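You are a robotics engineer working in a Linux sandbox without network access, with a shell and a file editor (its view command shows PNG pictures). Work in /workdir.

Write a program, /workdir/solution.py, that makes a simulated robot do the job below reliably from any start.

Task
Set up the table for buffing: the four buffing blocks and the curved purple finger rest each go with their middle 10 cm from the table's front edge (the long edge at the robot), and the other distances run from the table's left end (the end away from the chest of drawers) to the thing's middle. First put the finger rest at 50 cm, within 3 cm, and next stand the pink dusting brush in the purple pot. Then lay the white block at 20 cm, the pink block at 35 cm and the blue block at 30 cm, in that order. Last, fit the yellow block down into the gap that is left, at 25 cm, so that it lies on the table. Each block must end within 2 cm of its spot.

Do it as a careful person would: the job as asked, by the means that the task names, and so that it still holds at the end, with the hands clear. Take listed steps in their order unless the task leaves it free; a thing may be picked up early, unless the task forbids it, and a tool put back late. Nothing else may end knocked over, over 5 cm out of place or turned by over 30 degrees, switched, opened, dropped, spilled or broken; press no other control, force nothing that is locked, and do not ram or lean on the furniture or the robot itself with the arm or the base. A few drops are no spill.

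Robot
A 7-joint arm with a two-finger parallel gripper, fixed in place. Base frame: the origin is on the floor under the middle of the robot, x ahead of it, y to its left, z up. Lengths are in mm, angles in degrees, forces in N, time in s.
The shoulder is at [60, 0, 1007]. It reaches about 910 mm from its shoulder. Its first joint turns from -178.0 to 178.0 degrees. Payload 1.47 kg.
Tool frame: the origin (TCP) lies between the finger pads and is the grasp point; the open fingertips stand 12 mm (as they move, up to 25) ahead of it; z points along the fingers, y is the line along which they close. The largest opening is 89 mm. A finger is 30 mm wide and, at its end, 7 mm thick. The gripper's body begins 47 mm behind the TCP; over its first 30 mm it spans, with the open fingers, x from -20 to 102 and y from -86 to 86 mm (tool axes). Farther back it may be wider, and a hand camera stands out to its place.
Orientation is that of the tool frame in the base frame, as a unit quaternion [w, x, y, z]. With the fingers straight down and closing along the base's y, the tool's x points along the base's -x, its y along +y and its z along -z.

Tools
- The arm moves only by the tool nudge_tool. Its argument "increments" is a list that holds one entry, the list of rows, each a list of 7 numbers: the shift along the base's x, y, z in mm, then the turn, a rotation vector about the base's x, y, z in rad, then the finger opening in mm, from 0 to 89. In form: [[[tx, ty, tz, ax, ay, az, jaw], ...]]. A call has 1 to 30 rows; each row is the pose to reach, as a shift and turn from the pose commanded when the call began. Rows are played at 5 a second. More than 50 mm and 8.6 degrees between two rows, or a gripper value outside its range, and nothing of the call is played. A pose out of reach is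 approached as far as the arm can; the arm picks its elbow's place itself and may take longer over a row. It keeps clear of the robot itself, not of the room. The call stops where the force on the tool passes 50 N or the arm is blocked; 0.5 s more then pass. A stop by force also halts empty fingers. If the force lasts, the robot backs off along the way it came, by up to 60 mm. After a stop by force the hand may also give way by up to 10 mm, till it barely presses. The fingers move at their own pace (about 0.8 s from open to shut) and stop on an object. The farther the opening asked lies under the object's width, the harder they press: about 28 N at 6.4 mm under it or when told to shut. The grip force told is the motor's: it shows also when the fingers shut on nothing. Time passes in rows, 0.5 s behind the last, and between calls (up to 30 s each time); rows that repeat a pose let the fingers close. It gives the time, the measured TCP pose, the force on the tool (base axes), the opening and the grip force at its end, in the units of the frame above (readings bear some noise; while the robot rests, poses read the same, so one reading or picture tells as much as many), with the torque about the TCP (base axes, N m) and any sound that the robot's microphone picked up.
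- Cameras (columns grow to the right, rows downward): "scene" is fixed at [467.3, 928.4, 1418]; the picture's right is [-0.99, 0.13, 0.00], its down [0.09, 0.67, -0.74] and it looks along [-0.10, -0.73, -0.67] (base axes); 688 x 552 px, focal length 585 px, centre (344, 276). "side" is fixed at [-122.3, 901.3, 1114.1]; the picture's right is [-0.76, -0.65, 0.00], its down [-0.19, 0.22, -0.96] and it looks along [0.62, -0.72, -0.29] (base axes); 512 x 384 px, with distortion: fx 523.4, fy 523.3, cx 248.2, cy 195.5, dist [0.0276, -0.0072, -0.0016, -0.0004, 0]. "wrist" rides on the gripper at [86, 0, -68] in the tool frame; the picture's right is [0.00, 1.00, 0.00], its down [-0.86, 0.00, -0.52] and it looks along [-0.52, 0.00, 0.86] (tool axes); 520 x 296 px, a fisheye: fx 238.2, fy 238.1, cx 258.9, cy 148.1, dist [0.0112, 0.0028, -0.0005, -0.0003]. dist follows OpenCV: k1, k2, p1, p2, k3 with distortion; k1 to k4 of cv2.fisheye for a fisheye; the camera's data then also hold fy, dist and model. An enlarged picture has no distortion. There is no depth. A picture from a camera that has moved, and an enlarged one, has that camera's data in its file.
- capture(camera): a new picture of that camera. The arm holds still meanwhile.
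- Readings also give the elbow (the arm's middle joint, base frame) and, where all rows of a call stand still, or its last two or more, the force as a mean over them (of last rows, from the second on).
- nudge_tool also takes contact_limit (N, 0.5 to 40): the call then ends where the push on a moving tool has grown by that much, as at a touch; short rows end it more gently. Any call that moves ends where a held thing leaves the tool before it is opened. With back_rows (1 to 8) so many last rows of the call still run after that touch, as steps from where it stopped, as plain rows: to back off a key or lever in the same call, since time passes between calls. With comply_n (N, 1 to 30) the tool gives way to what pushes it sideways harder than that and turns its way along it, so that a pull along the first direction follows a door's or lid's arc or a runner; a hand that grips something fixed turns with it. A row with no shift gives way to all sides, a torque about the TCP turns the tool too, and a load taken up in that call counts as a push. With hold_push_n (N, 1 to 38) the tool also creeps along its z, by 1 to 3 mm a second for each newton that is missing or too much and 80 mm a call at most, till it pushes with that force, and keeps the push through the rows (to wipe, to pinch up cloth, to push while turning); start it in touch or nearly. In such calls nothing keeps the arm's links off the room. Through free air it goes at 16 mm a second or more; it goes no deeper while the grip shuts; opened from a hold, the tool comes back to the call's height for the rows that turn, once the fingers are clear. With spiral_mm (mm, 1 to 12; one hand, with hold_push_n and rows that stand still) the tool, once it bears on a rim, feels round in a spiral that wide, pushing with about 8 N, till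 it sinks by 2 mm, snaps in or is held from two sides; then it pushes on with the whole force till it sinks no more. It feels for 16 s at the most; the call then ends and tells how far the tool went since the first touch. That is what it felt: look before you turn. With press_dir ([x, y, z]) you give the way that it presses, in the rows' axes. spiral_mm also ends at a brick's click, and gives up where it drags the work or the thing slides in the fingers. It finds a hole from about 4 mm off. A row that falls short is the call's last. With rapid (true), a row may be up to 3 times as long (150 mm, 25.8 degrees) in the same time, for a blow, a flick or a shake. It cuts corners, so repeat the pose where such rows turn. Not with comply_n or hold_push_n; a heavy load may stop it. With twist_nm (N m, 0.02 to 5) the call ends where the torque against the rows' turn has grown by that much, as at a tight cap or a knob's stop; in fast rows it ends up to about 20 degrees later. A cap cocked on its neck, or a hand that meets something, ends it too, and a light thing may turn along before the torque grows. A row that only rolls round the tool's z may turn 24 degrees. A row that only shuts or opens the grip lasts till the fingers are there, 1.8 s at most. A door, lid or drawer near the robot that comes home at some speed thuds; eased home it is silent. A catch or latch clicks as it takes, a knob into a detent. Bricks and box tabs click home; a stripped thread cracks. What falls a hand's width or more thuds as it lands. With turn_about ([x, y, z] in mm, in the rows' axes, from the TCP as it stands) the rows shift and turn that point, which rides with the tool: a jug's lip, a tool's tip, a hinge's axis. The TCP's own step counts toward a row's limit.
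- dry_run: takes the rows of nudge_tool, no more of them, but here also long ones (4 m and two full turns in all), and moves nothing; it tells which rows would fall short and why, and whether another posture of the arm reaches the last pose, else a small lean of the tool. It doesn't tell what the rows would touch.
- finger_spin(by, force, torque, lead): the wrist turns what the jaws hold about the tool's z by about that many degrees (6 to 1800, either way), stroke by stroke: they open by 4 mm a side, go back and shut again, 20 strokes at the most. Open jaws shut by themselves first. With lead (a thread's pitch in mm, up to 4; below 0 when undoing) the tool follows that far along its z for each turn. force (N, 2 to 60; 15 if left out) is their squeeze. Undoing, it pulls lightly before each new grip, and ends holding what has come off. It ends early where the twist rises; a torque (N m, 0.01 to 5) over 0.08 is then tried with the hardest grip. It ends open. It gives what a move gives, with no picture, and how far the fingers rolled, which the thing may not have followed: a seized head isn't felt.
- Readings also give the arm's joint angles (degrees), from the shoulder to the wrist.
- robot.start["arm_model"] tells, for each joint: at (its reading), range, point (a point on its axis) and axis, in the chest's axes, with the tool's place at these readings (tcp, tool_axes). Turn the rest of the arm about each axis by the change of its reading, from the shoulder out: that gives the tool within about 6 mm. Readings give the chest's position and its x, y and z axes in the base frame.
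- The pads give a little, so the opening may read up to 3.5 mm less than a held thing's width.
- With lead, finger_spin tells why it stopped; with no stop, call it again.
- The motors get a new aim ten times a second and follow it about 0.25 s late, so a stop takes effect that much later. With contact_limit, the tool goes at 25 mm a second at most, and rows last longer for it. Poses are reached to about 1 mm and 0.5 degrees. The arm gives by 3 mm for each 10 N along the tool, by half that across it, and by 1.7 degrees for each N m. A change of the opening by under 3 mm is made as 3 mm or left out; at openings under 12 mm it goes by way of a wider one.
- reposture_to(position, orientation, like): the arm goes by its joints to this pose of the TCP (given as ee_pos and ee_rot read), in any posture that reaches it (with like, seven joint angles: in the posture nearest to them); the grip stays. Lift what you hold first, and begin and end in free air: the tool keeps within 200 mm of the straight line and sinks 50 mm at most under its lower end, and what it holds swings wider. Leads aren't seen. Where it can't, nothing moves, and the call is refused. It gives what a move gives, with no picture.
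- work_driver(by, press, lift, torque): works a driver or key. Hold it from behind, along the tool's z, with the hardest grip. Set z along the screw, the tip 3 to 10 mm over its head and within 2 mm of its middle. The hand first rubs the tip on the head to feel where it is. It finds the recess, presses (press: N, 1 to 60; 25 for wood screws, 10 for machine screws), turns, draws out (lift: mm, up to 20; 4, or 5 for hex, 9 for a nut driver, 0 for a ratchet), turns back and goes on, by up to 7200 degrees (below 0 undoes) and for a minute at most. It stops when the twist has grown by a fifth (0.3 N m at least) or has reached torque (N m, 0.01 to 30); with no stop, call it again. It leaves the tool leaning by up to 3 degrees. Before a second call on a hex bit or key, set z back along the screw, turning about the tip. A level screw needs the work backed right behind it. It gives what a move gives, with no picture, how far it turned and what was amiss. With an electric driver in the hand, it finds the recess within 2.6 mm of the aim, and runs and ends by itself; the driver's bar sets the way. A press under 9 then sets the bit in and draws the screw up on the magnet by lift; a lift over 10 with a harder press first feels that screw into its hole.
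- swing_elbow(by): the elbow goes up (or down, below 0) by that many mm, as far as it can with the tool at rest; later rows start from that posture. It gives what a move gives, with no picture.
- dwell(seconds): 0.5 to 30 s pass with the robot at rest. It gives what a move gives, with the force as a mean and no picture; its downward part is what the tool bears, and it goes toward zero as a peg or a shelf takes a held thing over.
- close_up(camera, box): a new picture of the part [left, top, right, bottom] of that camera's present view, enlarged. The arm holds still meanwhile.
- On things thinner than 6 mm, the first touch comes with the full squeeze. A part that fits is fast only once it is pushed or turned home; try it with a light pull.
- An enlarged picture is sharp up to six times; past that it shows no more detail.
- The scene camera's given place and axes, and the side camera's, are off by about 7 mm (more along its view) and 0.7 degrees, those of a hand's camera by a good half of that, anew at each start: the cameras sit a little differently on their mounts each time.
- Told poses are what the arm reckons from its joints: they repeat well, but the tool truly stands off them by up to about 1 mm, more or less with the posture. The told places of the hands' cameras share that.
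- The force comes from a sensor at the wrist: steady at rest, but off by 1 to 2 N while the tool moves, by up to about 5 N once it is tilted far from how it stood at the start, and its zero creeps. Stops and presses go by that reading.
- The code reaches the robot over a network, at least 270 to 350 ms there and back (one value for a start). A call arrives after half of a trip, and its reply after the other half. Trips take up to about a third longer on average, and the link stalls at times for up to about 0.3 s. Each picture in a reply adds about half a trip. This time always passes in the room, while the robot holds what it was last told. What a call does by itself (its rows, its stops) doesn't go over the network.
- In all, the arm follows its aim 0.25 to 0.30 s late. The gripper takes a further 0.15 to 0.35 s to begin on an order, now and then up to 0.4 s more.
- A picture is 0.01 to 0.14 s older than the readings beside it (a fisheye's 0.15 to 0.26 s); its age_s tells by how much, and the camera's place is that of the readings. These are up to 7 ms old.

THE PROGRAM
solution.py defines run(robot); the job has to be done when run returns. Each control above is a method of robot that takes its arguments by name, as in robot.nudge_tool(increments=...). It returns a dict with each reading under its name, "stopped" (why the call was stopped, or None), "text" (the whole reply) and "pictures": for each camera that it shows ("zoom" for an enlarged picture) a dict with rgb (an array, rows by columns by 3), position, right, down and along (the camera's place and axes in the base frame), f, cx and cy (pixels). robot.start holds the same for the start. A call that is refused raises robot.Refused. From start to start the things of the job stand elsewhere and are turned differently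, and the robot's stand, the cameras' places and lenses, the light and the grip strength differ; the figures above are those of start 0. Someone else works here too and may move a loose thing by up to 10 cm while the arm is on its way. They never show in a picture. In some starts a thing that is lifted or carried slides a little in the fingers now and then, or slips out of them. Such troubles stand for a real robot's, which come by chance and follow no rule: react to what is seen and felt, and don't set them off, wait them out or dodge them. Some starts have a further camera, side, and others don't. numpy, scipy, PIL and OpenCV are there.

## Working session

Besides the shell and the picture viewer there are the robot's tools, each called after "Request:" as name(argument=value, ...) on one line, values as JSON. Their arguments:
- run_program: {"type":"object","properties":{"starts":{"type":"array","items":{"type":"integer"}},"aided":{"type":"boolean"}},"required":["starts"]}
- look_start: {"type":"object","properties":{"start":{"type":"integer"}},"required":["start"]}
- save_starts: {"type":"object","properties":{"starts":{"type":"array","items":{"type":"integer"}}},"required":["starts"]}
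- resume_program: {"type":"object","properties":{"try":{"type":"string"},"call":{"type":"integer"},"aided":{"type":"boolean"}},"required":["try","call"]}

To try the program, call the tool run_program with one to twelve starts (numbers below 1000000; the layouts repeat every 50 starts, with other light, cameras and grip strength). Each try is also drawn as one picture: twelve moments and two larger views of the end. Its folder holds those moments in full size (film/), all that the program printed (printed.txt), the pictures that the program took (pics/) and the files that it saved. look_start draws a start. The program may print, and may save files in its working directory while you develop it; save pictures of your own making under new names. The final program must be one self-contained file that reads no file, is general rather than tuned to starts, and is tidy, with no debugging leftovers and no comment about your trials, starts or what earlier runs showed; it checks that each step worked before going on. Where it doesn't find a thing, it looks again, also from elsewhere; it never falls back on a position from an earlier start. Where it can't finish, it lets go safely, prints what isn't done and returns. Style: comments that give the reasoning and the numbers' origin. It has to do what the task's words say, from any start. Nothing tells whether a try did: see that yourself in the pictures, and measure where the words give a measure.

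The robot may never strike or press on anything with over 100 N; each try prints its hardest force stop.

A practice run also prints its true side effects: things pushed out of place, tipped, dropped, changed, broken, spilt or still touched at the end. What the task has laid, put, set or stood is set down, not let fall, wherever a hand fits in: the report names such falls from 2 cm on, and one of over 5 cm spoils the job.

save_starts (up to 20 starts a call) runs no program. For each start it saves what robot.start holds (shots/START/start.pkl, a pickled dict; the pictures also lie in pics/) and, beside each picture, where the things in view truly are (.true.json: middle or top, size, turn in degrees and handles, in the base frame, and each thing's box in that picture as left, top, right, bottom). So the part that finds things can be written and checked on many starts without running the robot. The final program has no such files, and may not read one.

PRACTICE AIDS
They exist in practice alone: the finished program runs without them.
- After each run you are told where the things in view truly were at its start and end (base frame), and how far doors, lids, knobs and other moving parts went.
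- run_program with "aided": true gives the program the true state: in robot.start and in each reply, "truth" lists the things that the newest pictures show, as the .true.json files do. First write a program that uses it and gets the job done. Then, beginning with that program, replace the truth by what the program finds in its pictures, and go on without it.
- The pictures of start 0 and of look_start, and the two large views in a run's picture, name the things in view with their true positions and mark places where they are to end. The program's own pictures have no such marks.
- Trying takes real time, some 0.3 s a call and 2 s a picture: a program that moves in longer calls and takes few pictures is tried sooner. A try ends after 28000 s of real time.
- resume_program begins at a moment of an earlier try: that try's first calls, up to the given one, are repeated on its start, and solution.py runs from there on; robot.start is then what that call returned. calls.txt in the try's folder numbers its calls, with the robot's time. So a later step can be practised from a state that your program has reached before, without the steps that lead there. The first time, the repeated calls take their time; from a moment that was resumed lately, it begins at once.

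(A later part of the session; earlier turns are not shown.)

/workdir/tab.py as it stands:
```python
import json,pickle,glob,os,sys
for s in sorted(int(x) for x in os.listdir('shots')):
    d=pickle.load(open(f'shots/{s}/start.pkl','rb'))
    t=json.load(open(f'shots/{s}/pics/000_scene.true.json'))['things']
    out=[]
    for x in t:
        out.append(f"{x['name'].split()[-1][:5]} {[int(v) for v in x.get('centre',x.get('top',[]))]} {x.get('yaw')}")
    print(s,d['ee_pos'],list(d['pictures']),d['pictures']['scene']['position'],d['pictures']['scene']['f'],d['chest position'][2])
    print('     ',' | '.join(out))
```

View /workdir/v/s1.png

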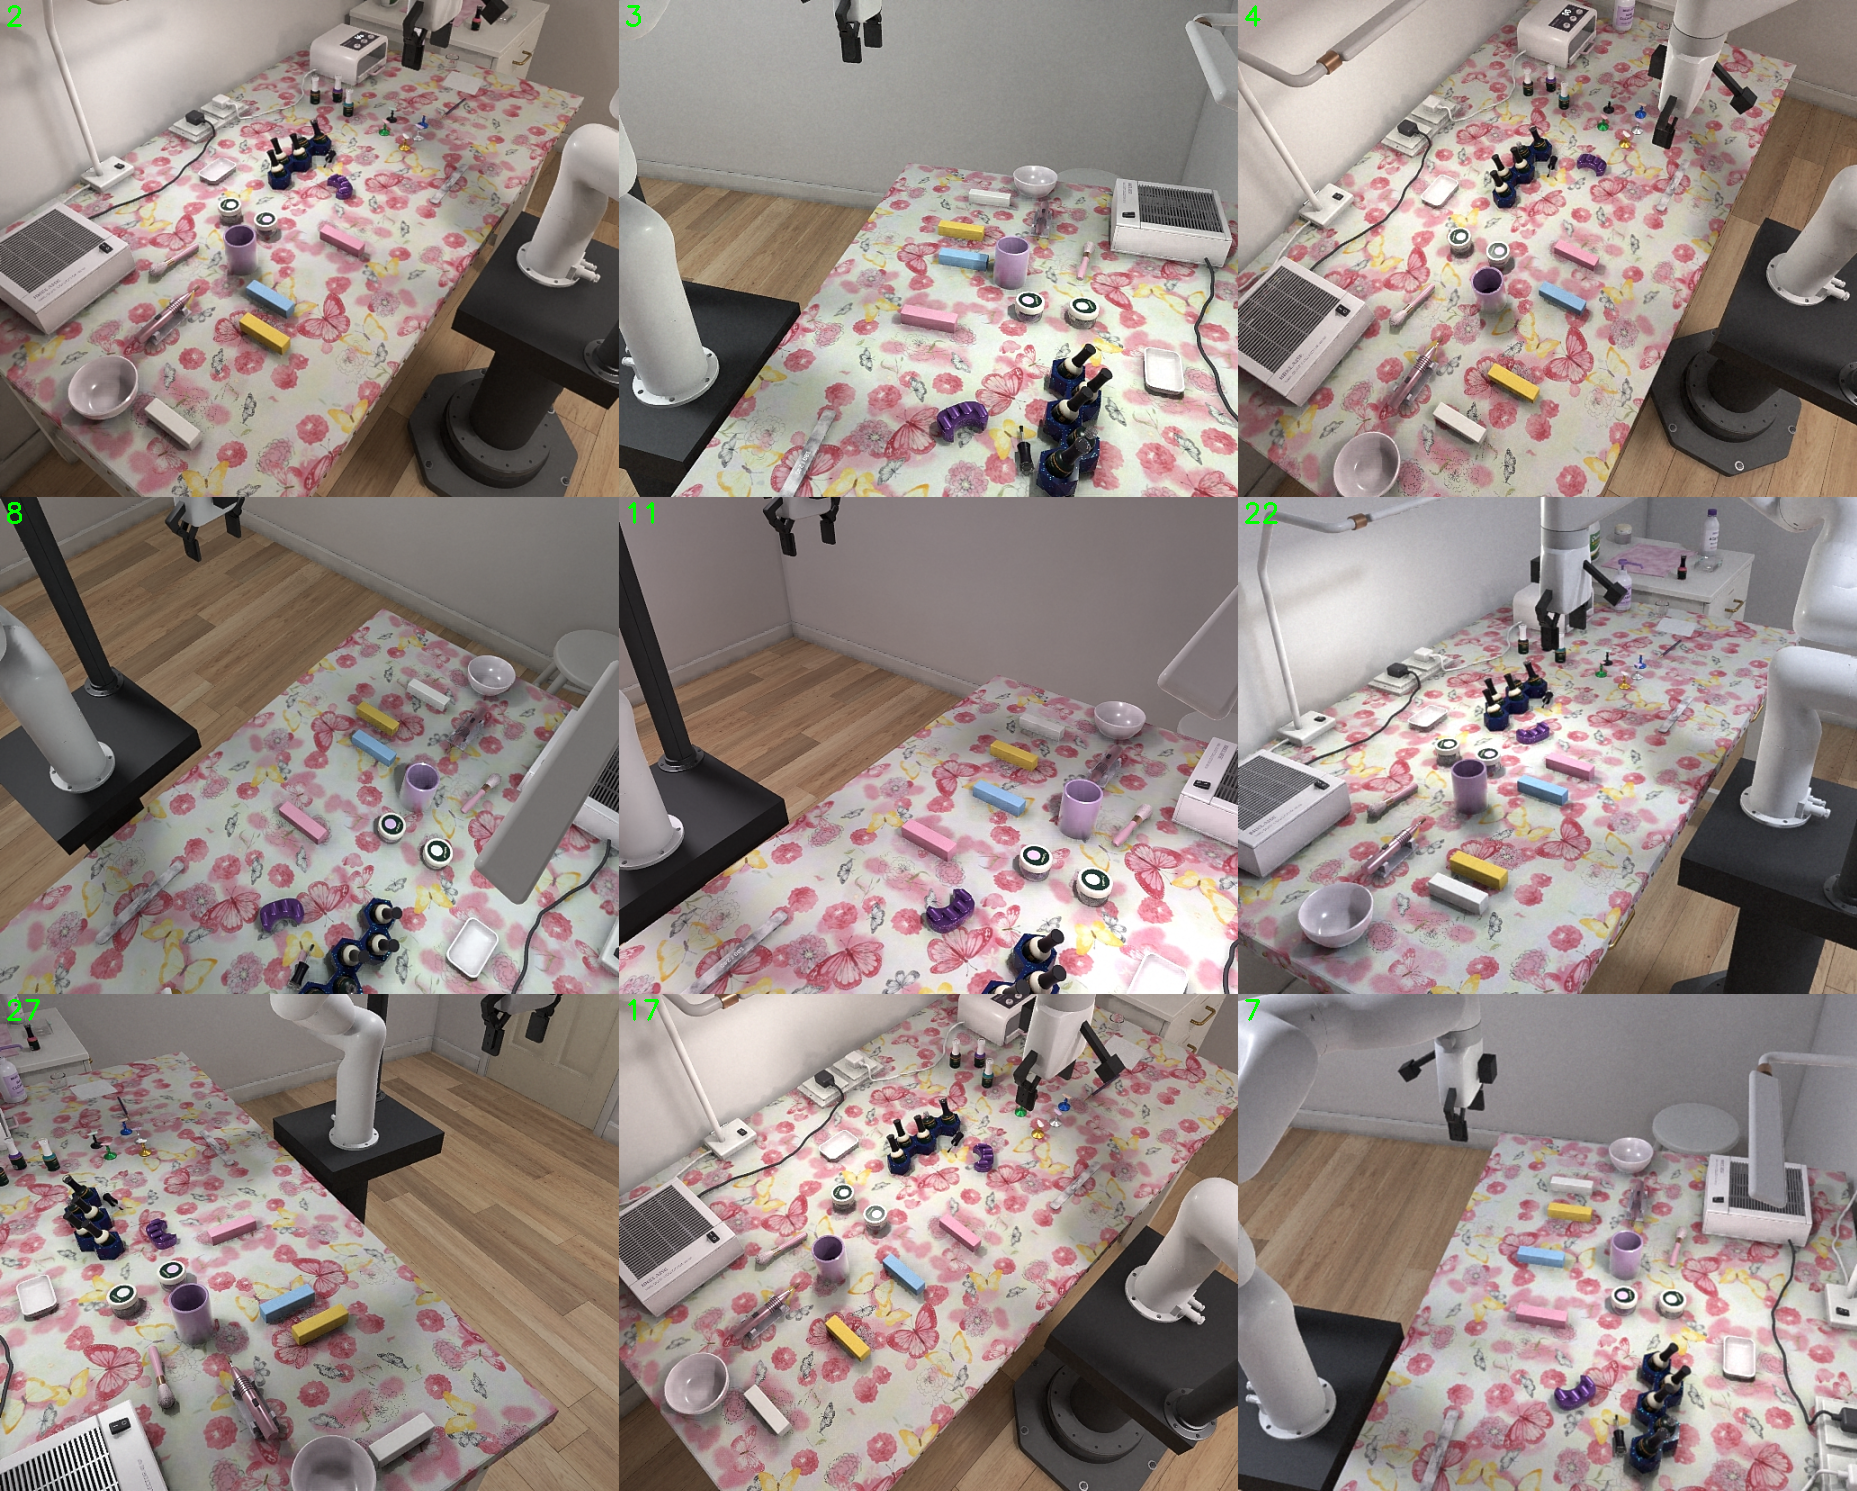

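View /workdir/v/w1.png

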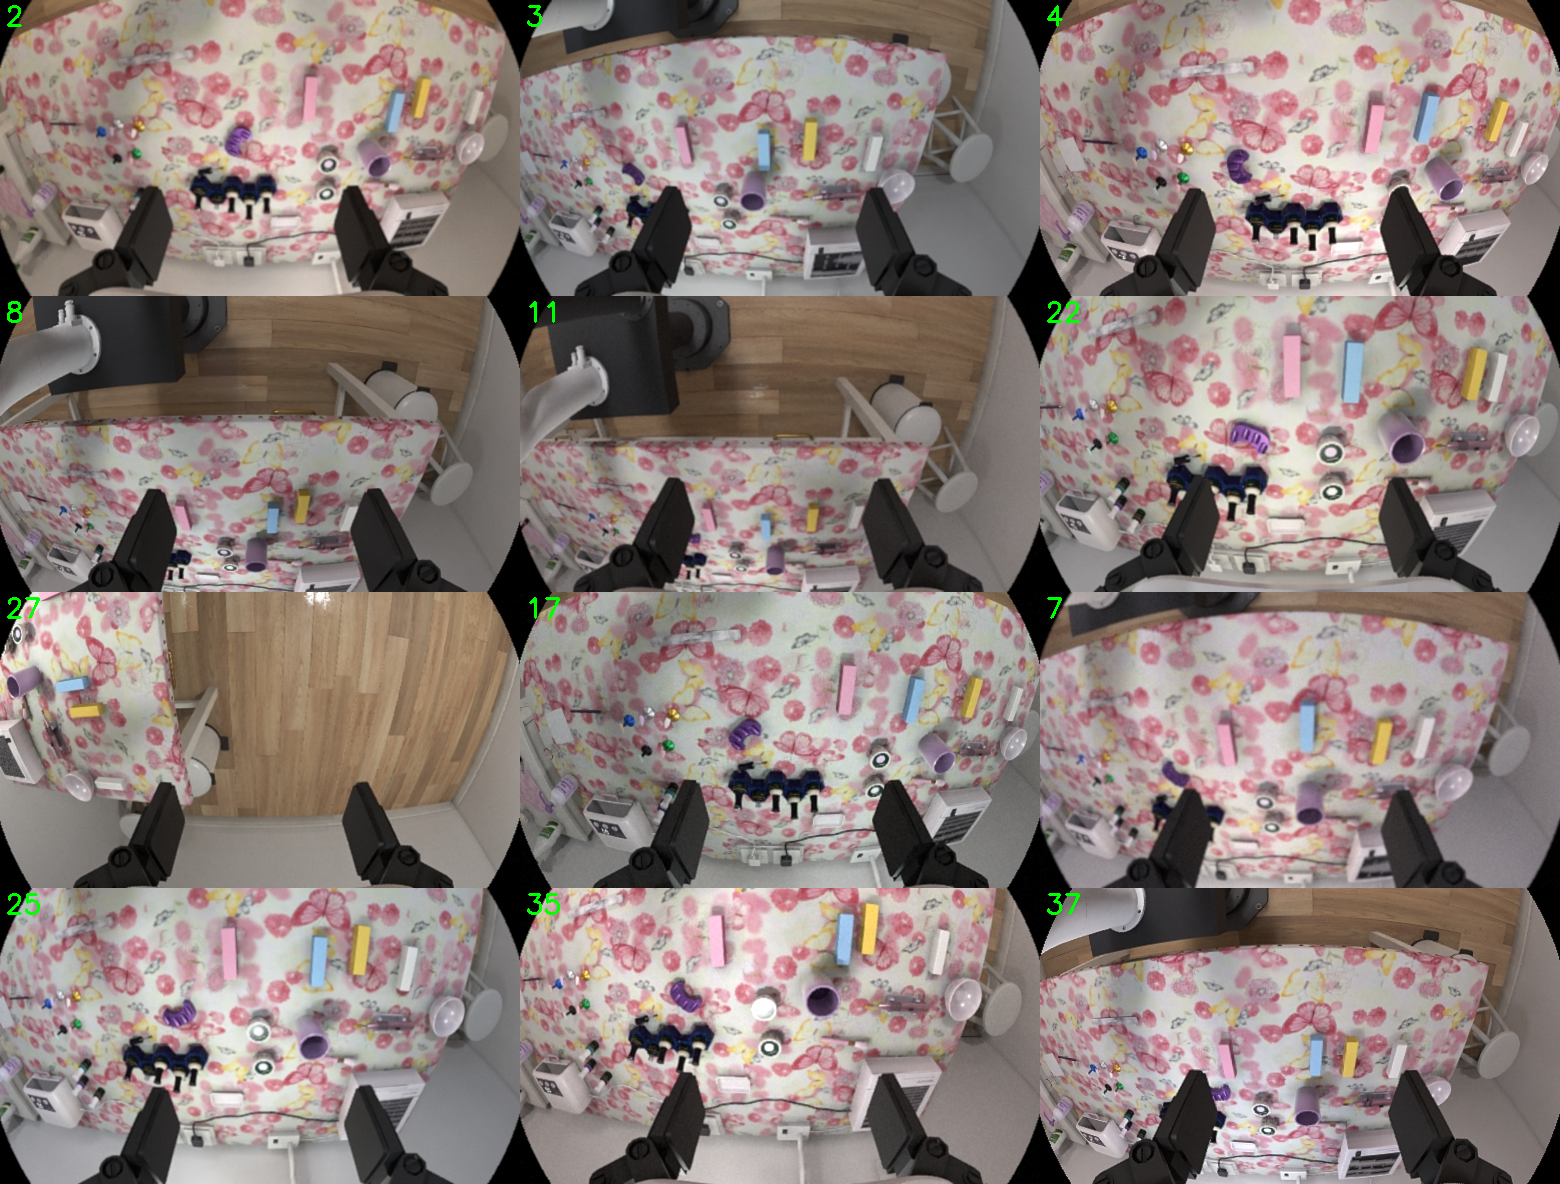

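Request:
save_starts(starts=[38,39,40,41,42,43,44,45,46,47,48,49,50,77,127,1000,5027,99999])

```text
shots/38: start.pkl, pics/000_scene.true.json, pics/000_wrist.true.json, pics/000_side.true.json
shots/39: start.pkl, pics/000_scene.true.json, pics/000_wrist.true.json, pics/000_side.true.json
shots/40: start.pkl, pics/000_scene.true.json, pics/000_wrist.true.json, pics/000_side.true.json
shots/41: start.pkl, pics/000_scene.true.json, pics/000_wrist.true.json, pics/000_side.true.json
shots/42: start.pkl, pics/000_scene.true.json, pics/000_wrist.true.json, pics/000_side.true.json
shots/43: start.pkl, pics/000_scene.true.json, pics/000_wrist.true.json, pics/000_side.true.json
shots/44: start.pkl, pics/000_scene.true.json, pics/000_wrist.true.json, pics/000_side.true.json
shots/45: start.pkl, pics/000_scene.true.json, pics/000_wrist.true.json, pics/000_side.true.json
shots/46: start.pkl, pics/000_scene.true.json, pics/000_wrist.true.json, pics/000_side.true.json
shots/47: start.pkl, pics/000_scene.true.json, pics/000_wrist.true.json, pics/000_side.true.json
shots/48: start.pkl, pics/000_scene.true.json, pics/000_wrist.true.json, pics/000_side.true.json
shots/49: start.pkl, pics/000_scene.true.json, pics/000_wrist.true.json, pics/000_side.true.json
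shots/50: start.pkl, pics/000_scene.true.json, pics/000_wrist.true.json, pics/000_side.true.json
shots/77: start.pkl, pics/000_scene.true.json, pics/000_wrist.true.json, pics/000_side.true.json
shots/127: start.pkl, pics/000_scene.true.json, pics/000_wrist.true.json, pics/000_side.true.json
shots/1000: start.pkl, pics/000_scene.true.json, pics/000_wrist.true.json, pics/000_side.true.json
shots/5027: start.pkl, pics/000_scene.true.json, pics/000_wrist.true.json, pics/000_side.true.json
shots/99999: start.pkl, pics/000_scene.true.json, pics/000_wrist.true.json, pics/000_side.true.json
```

```bash
cd /workdir; python3 tab.py | tail -36 | cut -c1-260; python3 -c "
import cv2,scipy,numpy,PIL;print(cv2.__version__,scipy.__version__,numpy.__version__,PIL.__version__)"; which gcc g++ cc
```

```text
38 [207.9, 465.8, 1135.5] ['scene', 'wrist', 'side'] [ 874.9  670.2 1492.6] 588.9 1006.9
      rest [575, 29, 771] 155.0 | strip [375, 0, 760] -90.0 | brush [712, 402, 770] 83.0 | pot [559, 318, 800] -47.0 | block [466, 503, 772] 0.0 | block [480, 160, 772] 0.0 | block [449, 379, 772] 0.0 | block [470, 446, 772] 0.0
39 [261.9, 355.6, 1126.8] ['scene', 'wrist', 'side'] [ 333.4 -490.8 1411.4] 685.8 1007.0
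      rest [559, -12, 771] -54.0 | strip [375, 0, 760] -90.0 | brush [712, 402, 770] 83.0 | pot [600, 330, 800] -90.0 | block [458, 598, 772] 0.0 | block [462, 80, 772] 0.0 | block [496, 353, 772] 0.0 | block [455, 440, 772] 0.0
40 [344.3, 408.2, 1108.7] ['scene', 'wrist', 'side'] [ 775.1  719.5 1573.8] 599.3 1007.0
      rest [542, 161, 771] 72.0 | strip [325, 100, 760] -90.0 | brush [662, 502, 770] 83.0 | pot [550, 423, 800] -107.0 | block [431, 683, 772] 0.0 | block [421, 262, 772] 0.0 | block [431, 342, 772] 0.0 | block [421, 559, 772] 0.0 | lid [575, 325, 788] -75.0 
41 [63.1, 428.1, 1055.0] ['scene', 'wrist', 'side'] [ 330.3 -578.1 1727.2] 758.3 1007.0
      rest [554, 93, 771] -159.0 | strip [325, 50, 760] -90.0 | brush [662, 452, 770] 83.0 | pot [521, 369, 800] 94.0 | block [431, 627, 772] 0.0 | block [444, 153, 772] 0.0 | block [432, 269, 772] 0.0 | block [397, 465, 772] 0.0
42 [450.3, 68.9, 1130.2] ['scene', 'wrist', 'side'] [  68.4  835.6 1446.2] 600.1 1007.0
      rest [537, 113, 771] -132.0 | strip [325, 50, 760] -90.0 | brush [662, 452, 770] 83.0 | pot [550, 380, 800] -90.0 | block [415, 587, 772] 0.0 | block [391, 213, 772] 0.0 | block [401, 419, 772] 0.0 | block [405, 490, 772] 0.0 | head [745, 207, 1230] None
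43 [226.6, 318.6, 1051.9] ['scene', 'wrist', 'side'] [  38.1  793.4 1539.6] 595.8 1007.1
      rest [560, 130, 771] 56.0 | strip [325, 50, 760] -90.0 | brush [662, 452, 770] 83.0 | pot [552, 408, 800] -176.0 | block [420, 701, 772] 0.0 | block [417, 229, 772] 0.0 | block [412, 388, 772] 0.0 | block [420, 501, 772] 0.0 | lid [575, 275, 788] -75.0
44 [73.2, 511.8, 1121.3] ['scene', 'wrist', 'side'] [ 739.1 -293.6 1402.6] 608.3 1007.0
      rest [516, 128, 771] 8.0 | strip [325, 50, 760] -90.0 | brush [662, 452, 770] 83.0 | pot [585, 381, 800] 23.0 | block [415, 666, 772] 0.0 | block [396, 248, 772] 0.0 | block [403, 383, 772] 0.0 | block [419, 508, 772] 0.0
45 [53.6, 530.7, 1085.1] ['scene', 'wrist', 'side'] [ 134.4  977.2 1391.1] 635.5 1006.9
      rest [541, 55, 771] -89.0 | strip [325, 0, 760] -90.0 | brush [662, 402, 770] 83.0 | pot [550, 330, 800] -90.0 | block [408, 611, 772] 0.0 | block [397, 193, 772] 0.0 | block [385, 325, 772] 0.0 | block [405, 440, 772] 0.0
46 [389.3, 83.2, 1137.4] ['scene', 'wrist', 'side'] [ 443.9  828.7 1519.7] 555.9 1007.0
      rest [520, 18, 771] 93.0 | strip [325, 0, 760] -90.0 | brush [662, 402, 770] 83.0 | pot [527, 351, 800] 82.0 | block [430, 560, 772] 0.0 | block [430, 160, 772] 0.0 | block [413, 365, 772] 0.0 | block [405, 440, 772] 0.0 | head [745, 157, 1230] None | ca
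47 [389.1, 366.0, 1104.9] ['scene', 'wrist', 'side'] [-175.3  631.1 1331.2] 739.1 1007.1
      rest [586, 145, 771] -78.0 | strip [375, 50, 760] -90.0 | brush [712, 452, 770] 83.0 | pot [607, 359, 800] -157.0 | block [472, 593, 772] 0.0 | block [477, 196, 772] 0.0 | block [475, 327, 772] 0.0 | block [455, 477, 772] 0.0 | lid [625, 275, 788] -75.0 
48 [217.3, 454.4, 1122.4] ['scene', 'wrist', 'side'] [ 383.3  975.2 1361.1] 607.6 1007.1
      rest [543, 71, 771] -173.0 | strip [325, 0, 760] -90.0 | brush [662, 402, 770] 83.0 | pot [553, 316, 800] -116.0 | block [422, 597, 772] 0.0 | block [417, 151, 772] 0.0 | block [447, 362, 772] 0.0 | block [405, 440, 772] 0.0
49 [174.4, 329.1, 1151.7] ['scene', 'wrist', 'side'] [ 404.2  945.8 1404.5] 618.7 1006.8
      rest [557, 86, 771] -21.0 | strip [375, 0, 760] -90.0 | brush [712, 402, 770] 83.0 | pot [622, 327, 800] -14.0 | block [484, 580, 772] 0.0 | block [461, 173, 772] 0.0 | block [486, 278, 772] 0.0 | block [455, 440, 772] 0.0
50 [262.7, 389.7, 1158.6] ['scene', 'wrist', 'side'] [ 872.   555.2 1580.9] 612.0 1007.3
      rest [523, 116, 771] -114.0 | strip [325, 50, 760] -90.0 | brush [662, 452, 770] 83.0 | pot [541, 375, 800] 161.0 | block [404, 608, 772] 0.0 | block [414, 156, 772] 0.0 | block [433, 315, 772] 0.0 | block [405, 490, 772] 0.0
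77 [452.1, -145.0, 1157.4] ['scene', 'wrist', 'side'] [1043.6 -815.1 1373. ] 616.0 1007.0
      rest [196, -552, 771] -142.0 | strip [100, -325, 760] 180.0 | brush [502, -662, 770] -7.0 | pot [444, -581, 800] 164.0 | block [772, -418, 772] -90.0 | block [260, -430, 772] -90.0 | block [481, -430, 772] -90.0 | block [548, -406, 772] -90.0
127 [435.4, -168.0, 1133.0] ['scene', 'wrist', 'side'] [ 857.9 -164.  1642. ] 563.4 1007.0
      rest [196, -552, 771] -142.0 | strip [100, -325, 760] 180.0 | brush [502, -662, 770] -7.0 | pot [444, -581, 800] 164.0 | block [772, -418, 772] -90.0 | block [260, -430, 772] -90.0 | block [481, -430, 772] -90.0 | block [548, -406, 772] -90.0
1000 [-1.2, 462.0, 1147.5] ['scene', 'wrist', 'side'] [ 397.   978.9 1481.2] 531.7 1007.0
      rest [523, 116, 771] -114.0 | strip [325, 50, 760] -90.0 | brush [662, 452, 770] 83.0 | pot [541, 375, 800] 161.0 | block [404, 608, 772] 0.0 | block [414, 156, 772] 0.0 | block [433, 315, 772] 0.0 | block [405, 490, 772] 0.0
5027 [359.4, -261.4, 1156.2] ['scene', 'wrist', 'side'] [1151.9 -530.8 1375. ] 583.9 1007.0
      rest [196, -552, 771] -142.0 | strip [100, -325, 760] 180.0 | brush [502, -662, 770] -7.0 | pot [444, -581, 800] 164.0 | block [772, -418, 772] -90.0 | block [260, -430, 772] -90.0 | block [481, -430, 772] -90.0 | block [548, -406, 772] -90.0
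99999 [371.6, 276.0, 1111.8] ['scene', 'wrist', 'side'] [ 161.9  791.5 1482.9] 621.6 1007.1
      rest [557, 86, 771] -21.0 | strip [375, 0, 760] -90.0 | brush [712, 402, 770] 83.0 | pot [622, 327, 800] -14.0 | block [484, 580, 772] 0.0 | block [461, 173, 772] 0.0 | block [486, 278, 772] 0.0 | block [455, 440, 772] 0.0 | lid [625, 225, 788] -75.0 | j
4.12.0 1.16.1 2.3.5 12.3.0which: no gcc in (/usr/local/sbin:/usr/local/bin:/usr/sbin:/usr/bin:/sbin:/bin)
which: no g++ in (/usr/local/sbin:/usr/local/bin:/usr/sbin:/usr/bin:/sbin:/bin)
which: no cc in (/usr/local/sbin:/usr/local/bin:/usr/sbin:/usr/bin:/sbin:/bin)
```

```bash
cd /workdir; mkdir -p dev; cat > dev/base.py <<'E'
import math, pickle, time
import numpy as np, cv2
from scipy.spatial.transform import Rotation as Rot

def q2R(q): return Rot.from_quat([q[1],q[2],q[3],q[0]]).as_matrix()
def down(yaw, pitch=0.0):
    R0=np.diag([-1.,1,-1])
    return Rot.from_euler('z',yaw,degrees=True).as_matrix()@Rot.from_euler('y',pitch,degrees=True).as_matrix()@R0
class Arm:
    def __init__(s,robot):
        s.r=robot; s.take(robot.start); s.jaw=89.; s.log=[]
    def take(s,rep):
        s.rep=rep; s.p=np.array(rep['ee_pos'],float); s.R=q2R(rep['ee_rot'])
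    def move(s,p,R=None,jaw=None,step=45,turn=8,**kw):
        p=np.array(p,float); R=s.R if R is None else R
        if jaw is not None: s.jaw=jaw
        while True:
            d=p-s.p; rv=Rot.from_matrix(R@s.R.T).as_rotvec()
            n=max(1,math.ceil(np.linalg.norm(d)/step),math.ceil(np.degrees(np.linalg.norm(rv))/turn))
            m=min(n,28)
            rows=[[*(d*k/n),*(rv*k/n),s.jaw] for k in range(1,m+1)]
            rows+=[rows[-1]]*2
            s.take(s.r.nudge_tool(increments=[[[float(x) for x in r] for r in rows]],**kw))
            if m==n or s.rep['stopped']: return s.rep
def table_of(robot):
    t=[x for x in robot.start['truth'] if x['name']=='table front strip'][0]
    a=math.radians(t['yaw']+90)
    back=np.array([math.cos(a),math.sin(a),0]); left=np.array([-math.sin(a),math.cos(a),0])
    o=np.array(t['top'])-135*back+750*left
    return o,back,left,t['yaw']+90
E
cat dev/base.py > solution.py; cat >> solution.py <<'E'
def run(robot):
    print(robot.start.keys()); print(robot.start['truth'])
    A=Arm(robot); o,b,l,yaw=table_of(robot)
    P=lambda u,v,h:o+v*b-u*l+[0,0,h]
    out={}
    r=A.move(P(350,200,300),down(yaw)); print(r['text']); print(r.keys(), list(r['pictures']))
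    r=robot.capture(camera='wrist'); print(r['text']); out['a']=r
    r=robot.close_up(camera='wrist',box=[130,0,390,200]); print(r['text']); out['b']=r
    print({k:(v.shape if k=='rgb' else v) for k,v in r['pictures']['zoom'].items()})
    r=robot.close_up(camera='wrist',box=[0,0,520,296]); print(r['text']); out['c']=r
    print({k:(v.shape if k=='rgb' else v) for k,v in r['pictures']['zoom'].items()})
    A.move(P(350,470,140),down(yaw))
    out['d']=robot.capture(camera='wrist')
    out['e']=robot.close_up(camera='wrist',box=[160,60,360,200])
    out['e2']=robot.close_up(camera='scene',box=[100,350,200,470])
    out['e3']=robot.close_up(camera='side',box=[20,200,180,290])
    A.move(P(680,330,170),down(yaw))
    A.move(P(680,330,110),down(yaw))
    out['f']=robot.capture(camera='wrist')
    out['g']=robot.close_up(camera='wrist',box=[160,60,360,200])
    A.move(P(680,330,200),down(yaw))
    A.move(P(300,100,150),down(yaw+55))
    out['h']=robot.capture(camera='side')
    out['i']=robot.capture(camera='scene')
    pickle.dump(out,open('out.pkl','wb'))
E
```

```text
(no output)
```

Request:
run_program(starts=[0], aided=true)

```text
start 0: the program ran to its end; ended at 20 s after 17 calls; force stops 0; side effects: none; picture: runs/005_start0/film.png
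truly, at the start (base frame, mm): glitter finger rest middle [523.0, 116.0, 771.0], turned -114.0 degrees; table front strip top [325.0, 50.0, 760.0], turned -90.0 degrees; dusting brush middle [662.0, 452.0, 770.0], turned 83.0 degrees; brush pot middle [541.0, 375.0, 800.0], turned 161.0 degrees; buffing block middle [404.0, 608.0, 772.0], turned 0.0 degrees; buffing block middle [414.0, 156.0, 772.0], turned 0.0 degrees; buffing block middle [433.0, 315.0, 772.0], turned 0.0 degrees; buffing block middle [405.0, 490.0, 772.0], turned 0.0 degrees
truly, at the end (base frame, mm): glitter finger rest middle [523.0, 116.0, 771.0], turned -114.0 degrees; table front strip top [325.0, 50.0, 760.0], turned -90.0 degrees; dusting brush middle [662.0, 452.0, 770.0], turned 83.0 degrees; brush pot middle [541.0, 375.0, 800.0], turned 161.0 degrees; buffing block middle [404.0, 608.0, 772.0], turned 0.0 degrees; buffing block middle [414.0, 156.0, 772.0], turned 0.0 degrees; buffing block middle [433.0, 315.0, 772.0], turned 0.0 degrees; buffing block middle [405.0, 490.0, 772.0], turned 0.0 degrees; left table drawer middle [396.0, 450.0, 662.0], slid to 0.0 (shut 0.0, open 300.0); sanding bit middle [565.0, 491.0, 783.0], turned to 0.0 degrees (shut 0.0, open 360.0); drill switch middle [565.0, 582.0, 794.0], slid to -0.0 (shut 0.0, open 8.0); cordless nail drill middle [565.0, 570.0, 783.0], turned -90.0 degrees; drill cradle middle [565.0, 570.0, 771.0], turned -90.0 degrees; soak bowl middle [530.0, 725.0, 782.0], turned -90.0 degrees; lilac powder lid middle [575.0, 275.0, 788.0], turned -75.0 degrees; lilac powder jar middle [575.0, 275.0, 775.0], turned -75.0 degrees
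truly, parts that move: sanding bit turns from 0 (shut) to 360 (open) degrees: 0 at the start, 0 to 0 on the way, 0 at the end; drill switch slides from 0 (shut) to 8 (open) mm: -0 at the start, -0 to -0 on the way, -0 at the end; left table drawer slides from 0 (shut) to 300 (open) mm: 0 at the start, 0 to 0 on the way, 0 at the end; dust collector switch turns from -12 (shut) to 12 (open) degrees: -12 at the start, -12 to -12 on the way, -12 at the end
ow', 'chest position', 'chest axes', 'truth', 'pictures', 'arm_model'])
[{'name': 'glitter finger rest', 'centre': [523.0, 116.0, 771.0], 'size': [70.0, 63.0, 22.0], 'yaw': -114.0, 'tilt': 0, 'foot_top_z': [760.0, 782.0]}, {'name': 'table front strip', 'top': [325.0, 50.0, 760.0], 'size': [1440.0, 250.0], 'yaw': -90.0}, {'name': 'dusting brush', 'centre': [662.0, 452.0, 770.0], 'size': [114.0, 24.0, 25.0], 'yaw': 83.0, 'tilt': 18, 'foot_top_z': [751.0, 788.0]}, {'name': 'brush pot', 'centre': [541.0, 375.0, 800.0], 'size': [62.0, 62.0, 80.0], 'yaw': 161.0, 'tilt': 0, 'foot_top_z': [760.0, 840.0]}, {'name': 'buffing block', 'centre': [404.0, 608.0, 772.0], 'size': [95.0, 25.0, 25.0], 'yaw': 0.0, 'tilt': 0, 'foot_top_z': [760.0, 785.0]}, {'name': 'buffing block', 'centre': [414.0, 156.0, 772.0], 'size': [95.0, 25.0, 25.0], 'yaw': 0.0, 'tilt': 0, 'foot_top_z': [760.0, 785.0]}, {'name': 'buffing block', 'centre': [433.0, 315.0, 772.0], 'size': [95.0, 25.0, 25.0], 'yaw': 0.0, 'tilt': 0, 'foot_top_z': [760.0, 785.0]}, {'name': 'buffing block', 'centre': [405.0, 490.0, 772.0], 'size': [95.0, 25.0, 25.0], 'yaw': 0.0, 'tilt': 0, 'foot_top_z': [760.0, 785.0]}]
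clock: 2.7
ee_pos: [390.2, 450.1, 1059.9]
ee_rot: [0.0, 0.0, 1.0, 0.0]
ft_force: [0.0, 0.0, 0.2]
mean force: [0.25, 0.04, 0.43]
wrist_torque: [0.0, -0.01, 0.0]
gripper_width: 88.7
grasp_force: 0.0
joint angles: [66.4, 16.8, -15.6, 80.9, 4.5, 82.9, -129.1]
elbow: [125.9, 116.0, 1273.1]
joints allow a turn about the tool's z of: [330.0, -50.0]
chest position: [0.1, 0.0, 1007.1]
chest axes: [[1.0, 0.0, 0.0], [0.0, 1.0, 0.0], [0.0, 0.0, 1.0]]
dict_keys(['stopped', 'text', 'clock', 'ee_pos', 'ee_rot', 'ft_force', 'mean force', 'wrist_torque', 'gripper_width', 'grasp_force', 'joint angles', 'elbow', "joints allow a turn about the tool's z of", 'chest position', 'chest axes', 'truth', 'pictures']) []
taken
1.54 times; it has an f, cx and cy of its own
{'position': array([ 303.8,  449.5, 1128.5]), 'right': array([ 2.0e-04,  1.0e+00, -1.5e-03]), 'down': array([8.554e-01, 5.000e-04, 5.180e-01]), 'along': array([ 0.518 , -0.0014, -0.8554]), 'f': 367.5, 'cx': 257.0, 'cy': 363.0, 'age_s': 0.207, 'rgb': (520, 520, 3)}
0.51 times; it has an f, cx and cy of its own
{'position': array([ 303.8,  449.5, 1128.5]), 'right': array([ 2.0e-04,  1.0e+00, -1.5e-03]), 'down': array([8.555e-01, 6.000e-04, 5.180e-01]), 'along': array([ 0.518 , -0.0014, -0.8555]), 'f': 121.2, 'cx': 259.8, 'cy': 259.8, 'age_s': 0.218, 'rgb': (520, 520, 3)}
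```

```bash
cd /workdir; ls -R runs/005_start0 | head -60; cat runs/005_start0/calls.txt | cut -c1-200; python3 - <<'E'
import pickle,cv2,numpy as np,glob
o=pickle.load(open(glob.glob('runs/005_start0/**/out.pkl',recursive=True)[0],'rb'))
ims=[]
for k,r in o.items():
    for c,p in r['pictures'].items():
        im=p['rgb'][:,:,::-1].copy(); print(k,c,im.shape,p['f']); cv2.putText(im,k,(5,25),0,0.9,(0,255,0),2); ims.append(im)
H=max(i.shape[0] for i in ims);W=max(i.shape[1] for i in ims);cols=3
rows=(len(ims)+cols-1)//cols
S=np.zeros((rows*H,cols*W,3),np.uint8)
for k,i in enumerate(ims): S[k//cols*H:k//cols*H+i.shape[0],k%cols*W:k%cols*W+i.shape[1]]=i
cv2.imwrite('v/a.png',S)
E
```

```text
runs/005_start0:
calls.txt
film
film.png
out.pkl
pics
printed.txt
solution.py

runs/005_start0/film:
00_0s.png
01_0s.png
02_7s.png
03_7s.png
04_12s.png
05_12s.png
06_19s.png
07_19s.png
08_20s.png
09_20s.png
10_20s.png
11_20s.png

runs/005_start0/pics:
000_scene.json
000_scene.png
000_side.json
000_side.png
000_wrist.json
000_wrist.png
002_wrist.json
002_wrist.png
003_zoom.json
003_zoom.png
004_zoom.json
004_zoom.png
007_wrist.json
007_wrist.png
008_zoom.json
008_zoom.png
009_zoom.json
009_zoom.png
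010_zoom.json
010_zoom.png
014_wrist.json
014_wrist.png
015_zoom.json
015_zoom.png
019_side.json
019_side.png
020_scene.json
020_scene.png
1 2.7 s nudge_tool
2 3.1 s capture
3 3.6 s close_up
4 4.0 s close_up
5 6.5 s nudge_tool
6 6.8 s capture
7 7.3 s close_up
8 7.8 s close_up
9 8.3 s close_up
10 11.6 s nudge_tool
11 13.3 s nudge_tool
12 13.6 s capture
13 14.1 s close_up
14 15.9 s nudge_tool
15 19.2 s nudge_tool
16 19.5 s capture
17 20.0 s capture
a wrist (296, 520, 3) 238.2
b zoom (520, 520, 3) 367.5
c zoom (520, 520, 3) 121.2
d wrist (296, 520, 3) 238.2
e zoom (520, 520, 3) 555.8
e2 zoom (552, 688, 3) 2690.6
e3 zoom (384, 512, 3) 1687.3
f wrist (296, 520, 3) 238.2
g zoom (520, 520, 3) 555.8
h side (384, 512, 3) 523.4
i scene (552, 688, 3) 584.9
```

View /workdir/v/a.png

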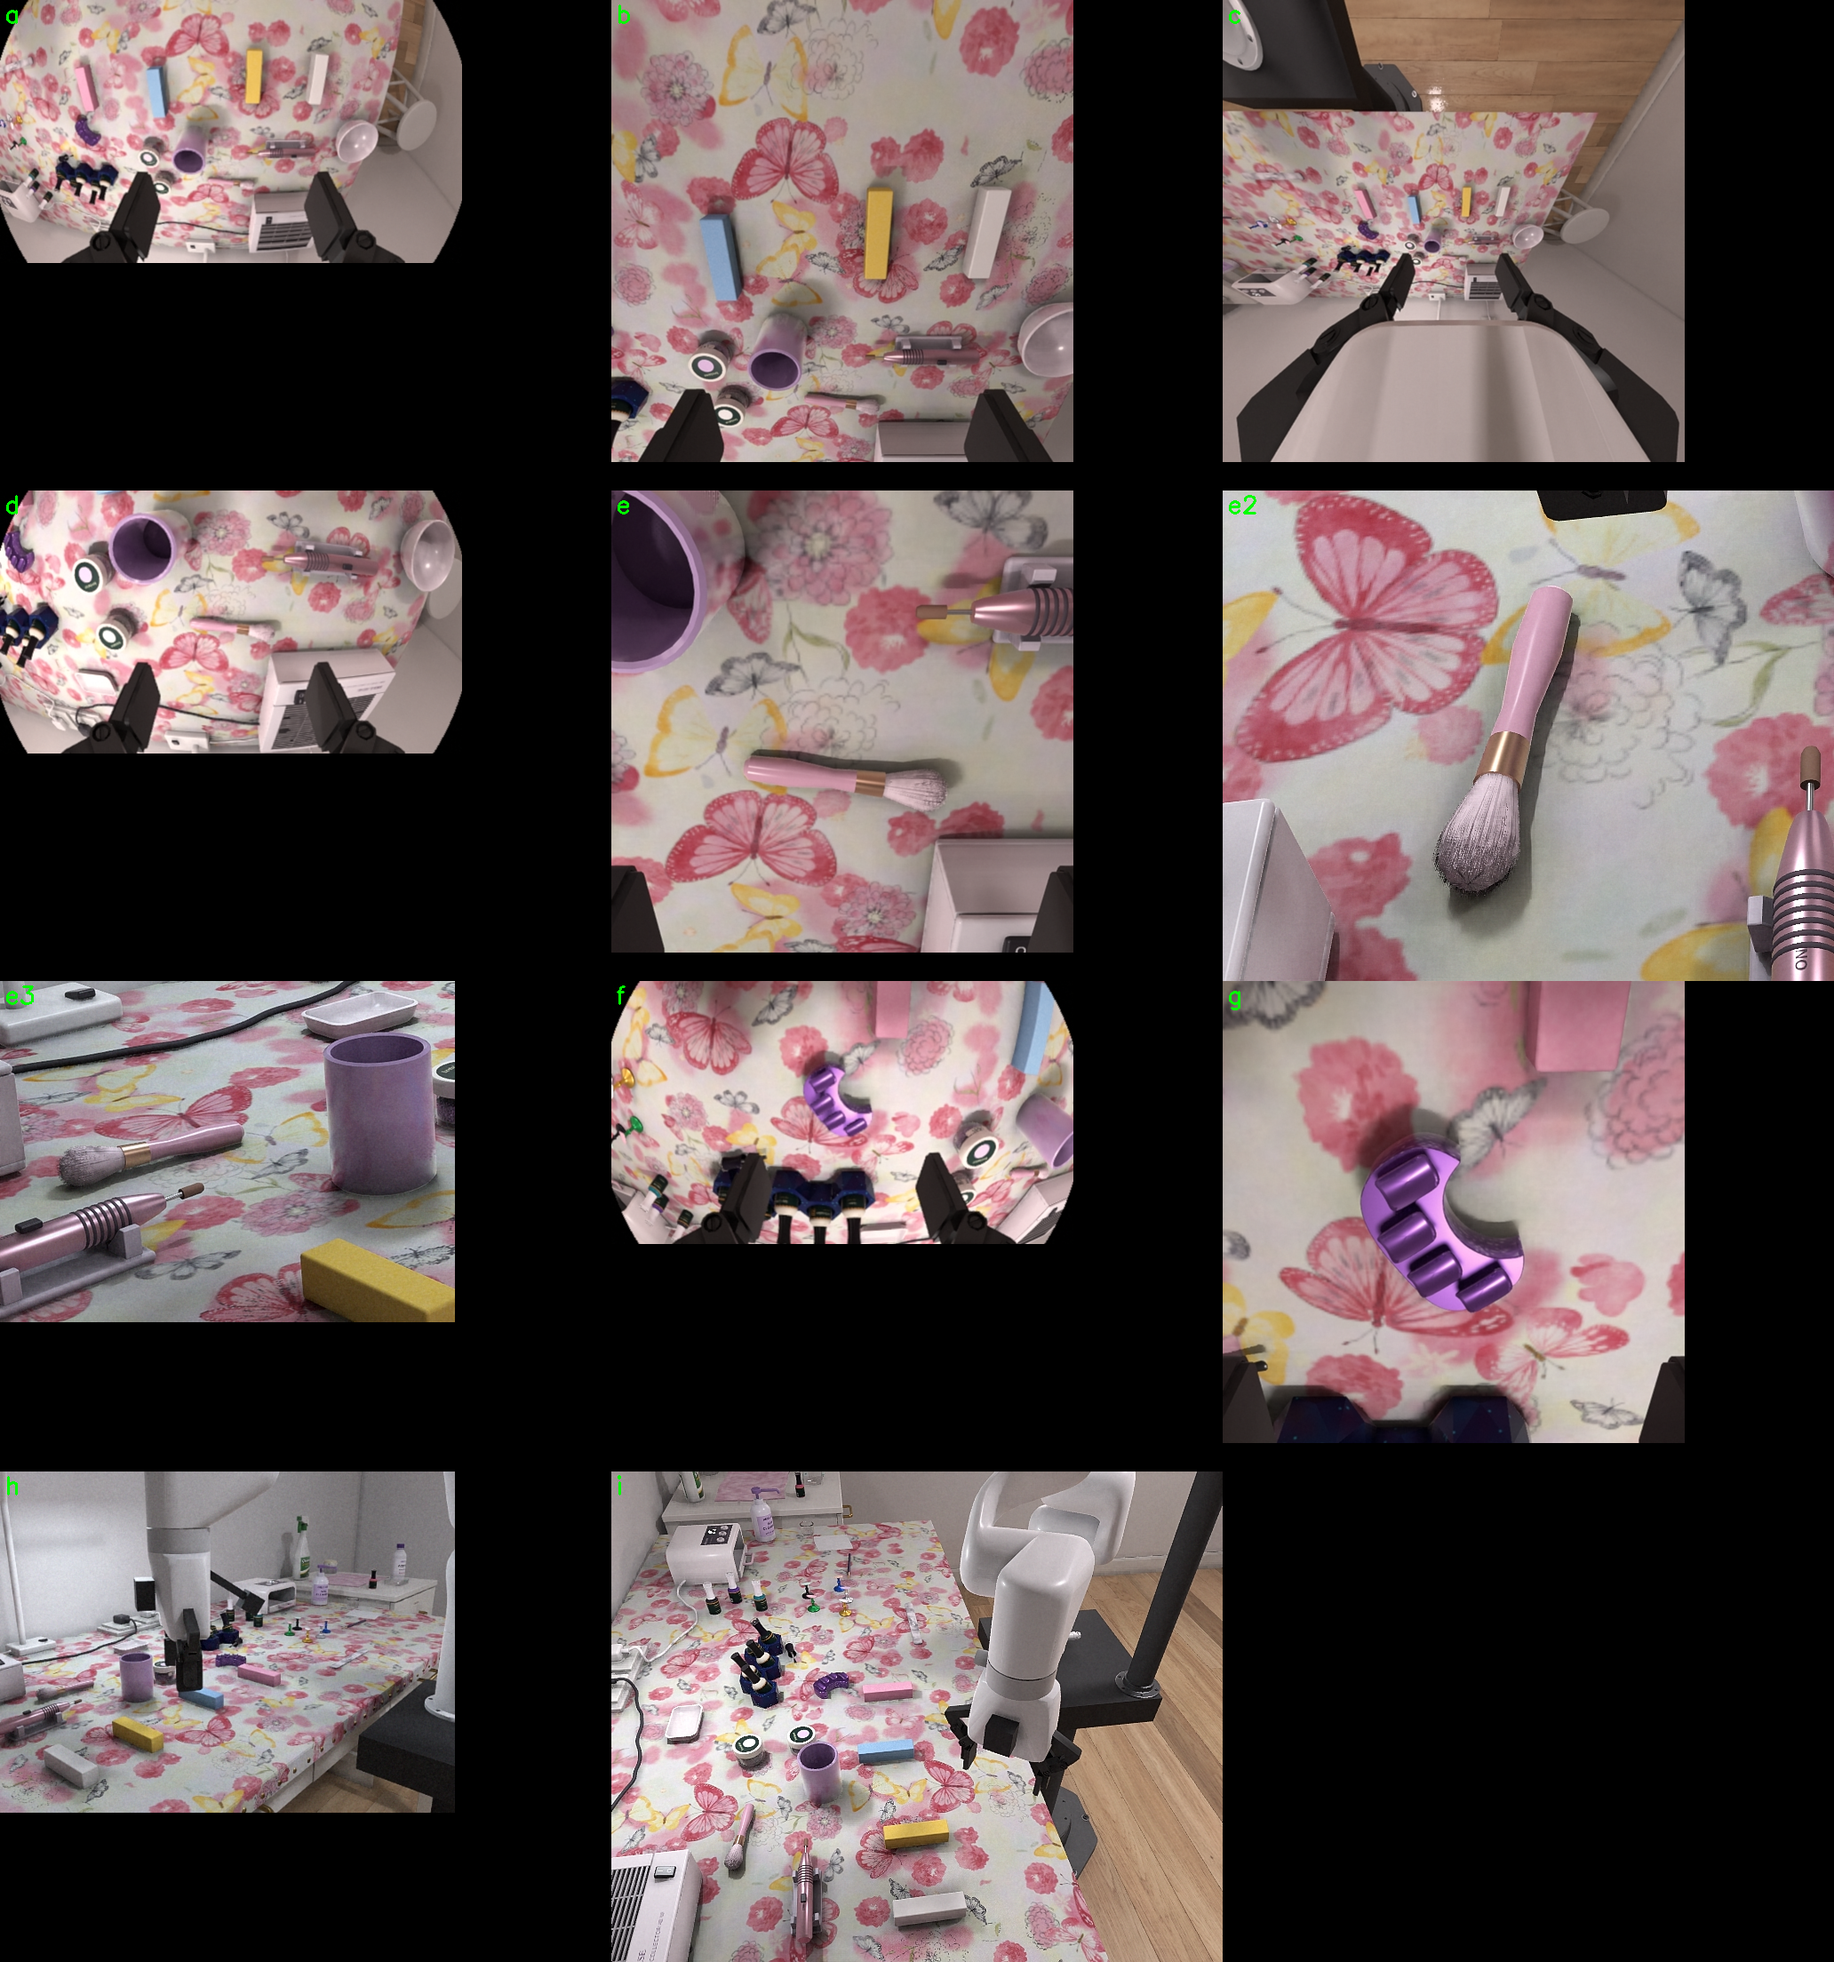

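```bash
cd /workdir; cat dev/base.py > solution.py; cat >> solution.py <<'E'
def run(robot):
    A=Arm(robot); o,b,l,yaw=table_of(robot)
    P=lambda u,v,h:o+v*b-u*l+[0,0,h]
    out={}
    cam=robot.start['pictures']['side']
    def px(p):
        d=p-cam['position']; return cam['cx']+cam['f']*(d@cam['right'])/(d@cam['along']), cam['cy']+cam['f']*(d@cam['down'])/(d@cam['along'])
    p=P(300,120,200)
    d=p-cam['position']; az=math.degrees(math.atan2(d[1],d[0]))
    for name,y,j in [('a',az,89),('b',az,40),('c',az,14),('d',az+90,40)]:
        A.move(p,down(y),jaw=j); robot.dwell(seconds=1)
        c=px(p+[0,0,60])
        out[name]=robot.close_up(camera='side',box=[max(0,c[0]-110),max(0,c[1]-85),c[0]+110,c[1]+85]); out[name]['pose']=(A.p,A.R)
        print(A.rep['gripper_width'])
    A.move(P(450,100,100),down(yaw))
    for j in [89,70,55,40,30,14,0]:
        A.move(P(450,100,34),down(yaw),jaw=j); robot.dwell(seconds=1)
        r=A.move(P(450,100,5),down(yaw),step=3,contact_limit=3)
        print(j,r['gripper_width'],r['ee_pos'],r['ft_force'],r['stopped'],r['clock'])
        r=robot.dwell(seconds=0.5); print('   ',r['ee_pos'],r['mean force']); A.take(r)
    for pit in [20,45]:
        A.move(P(450,100,50),down(yaw,pit),jaw=14); robot.dwell(seconds=1)
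        r=A.move(P(450,100,5),down(yaw,pit),step=3,contact_limit=3)
        print('pit',pit,r['gripper_width'],r['ee_pos'],r['ft_force'],r['stopped'],r['clock'])
        r=robot.dwell(seconds=0.5); print('   ',r['ee_pos'],r['mean force']); A.take(r)
    print(r['text'])
    A.move(P(450,100,100))
    pickle.dump(out,open('out.pkl','wb'))
E
```

```text
(no output)
```

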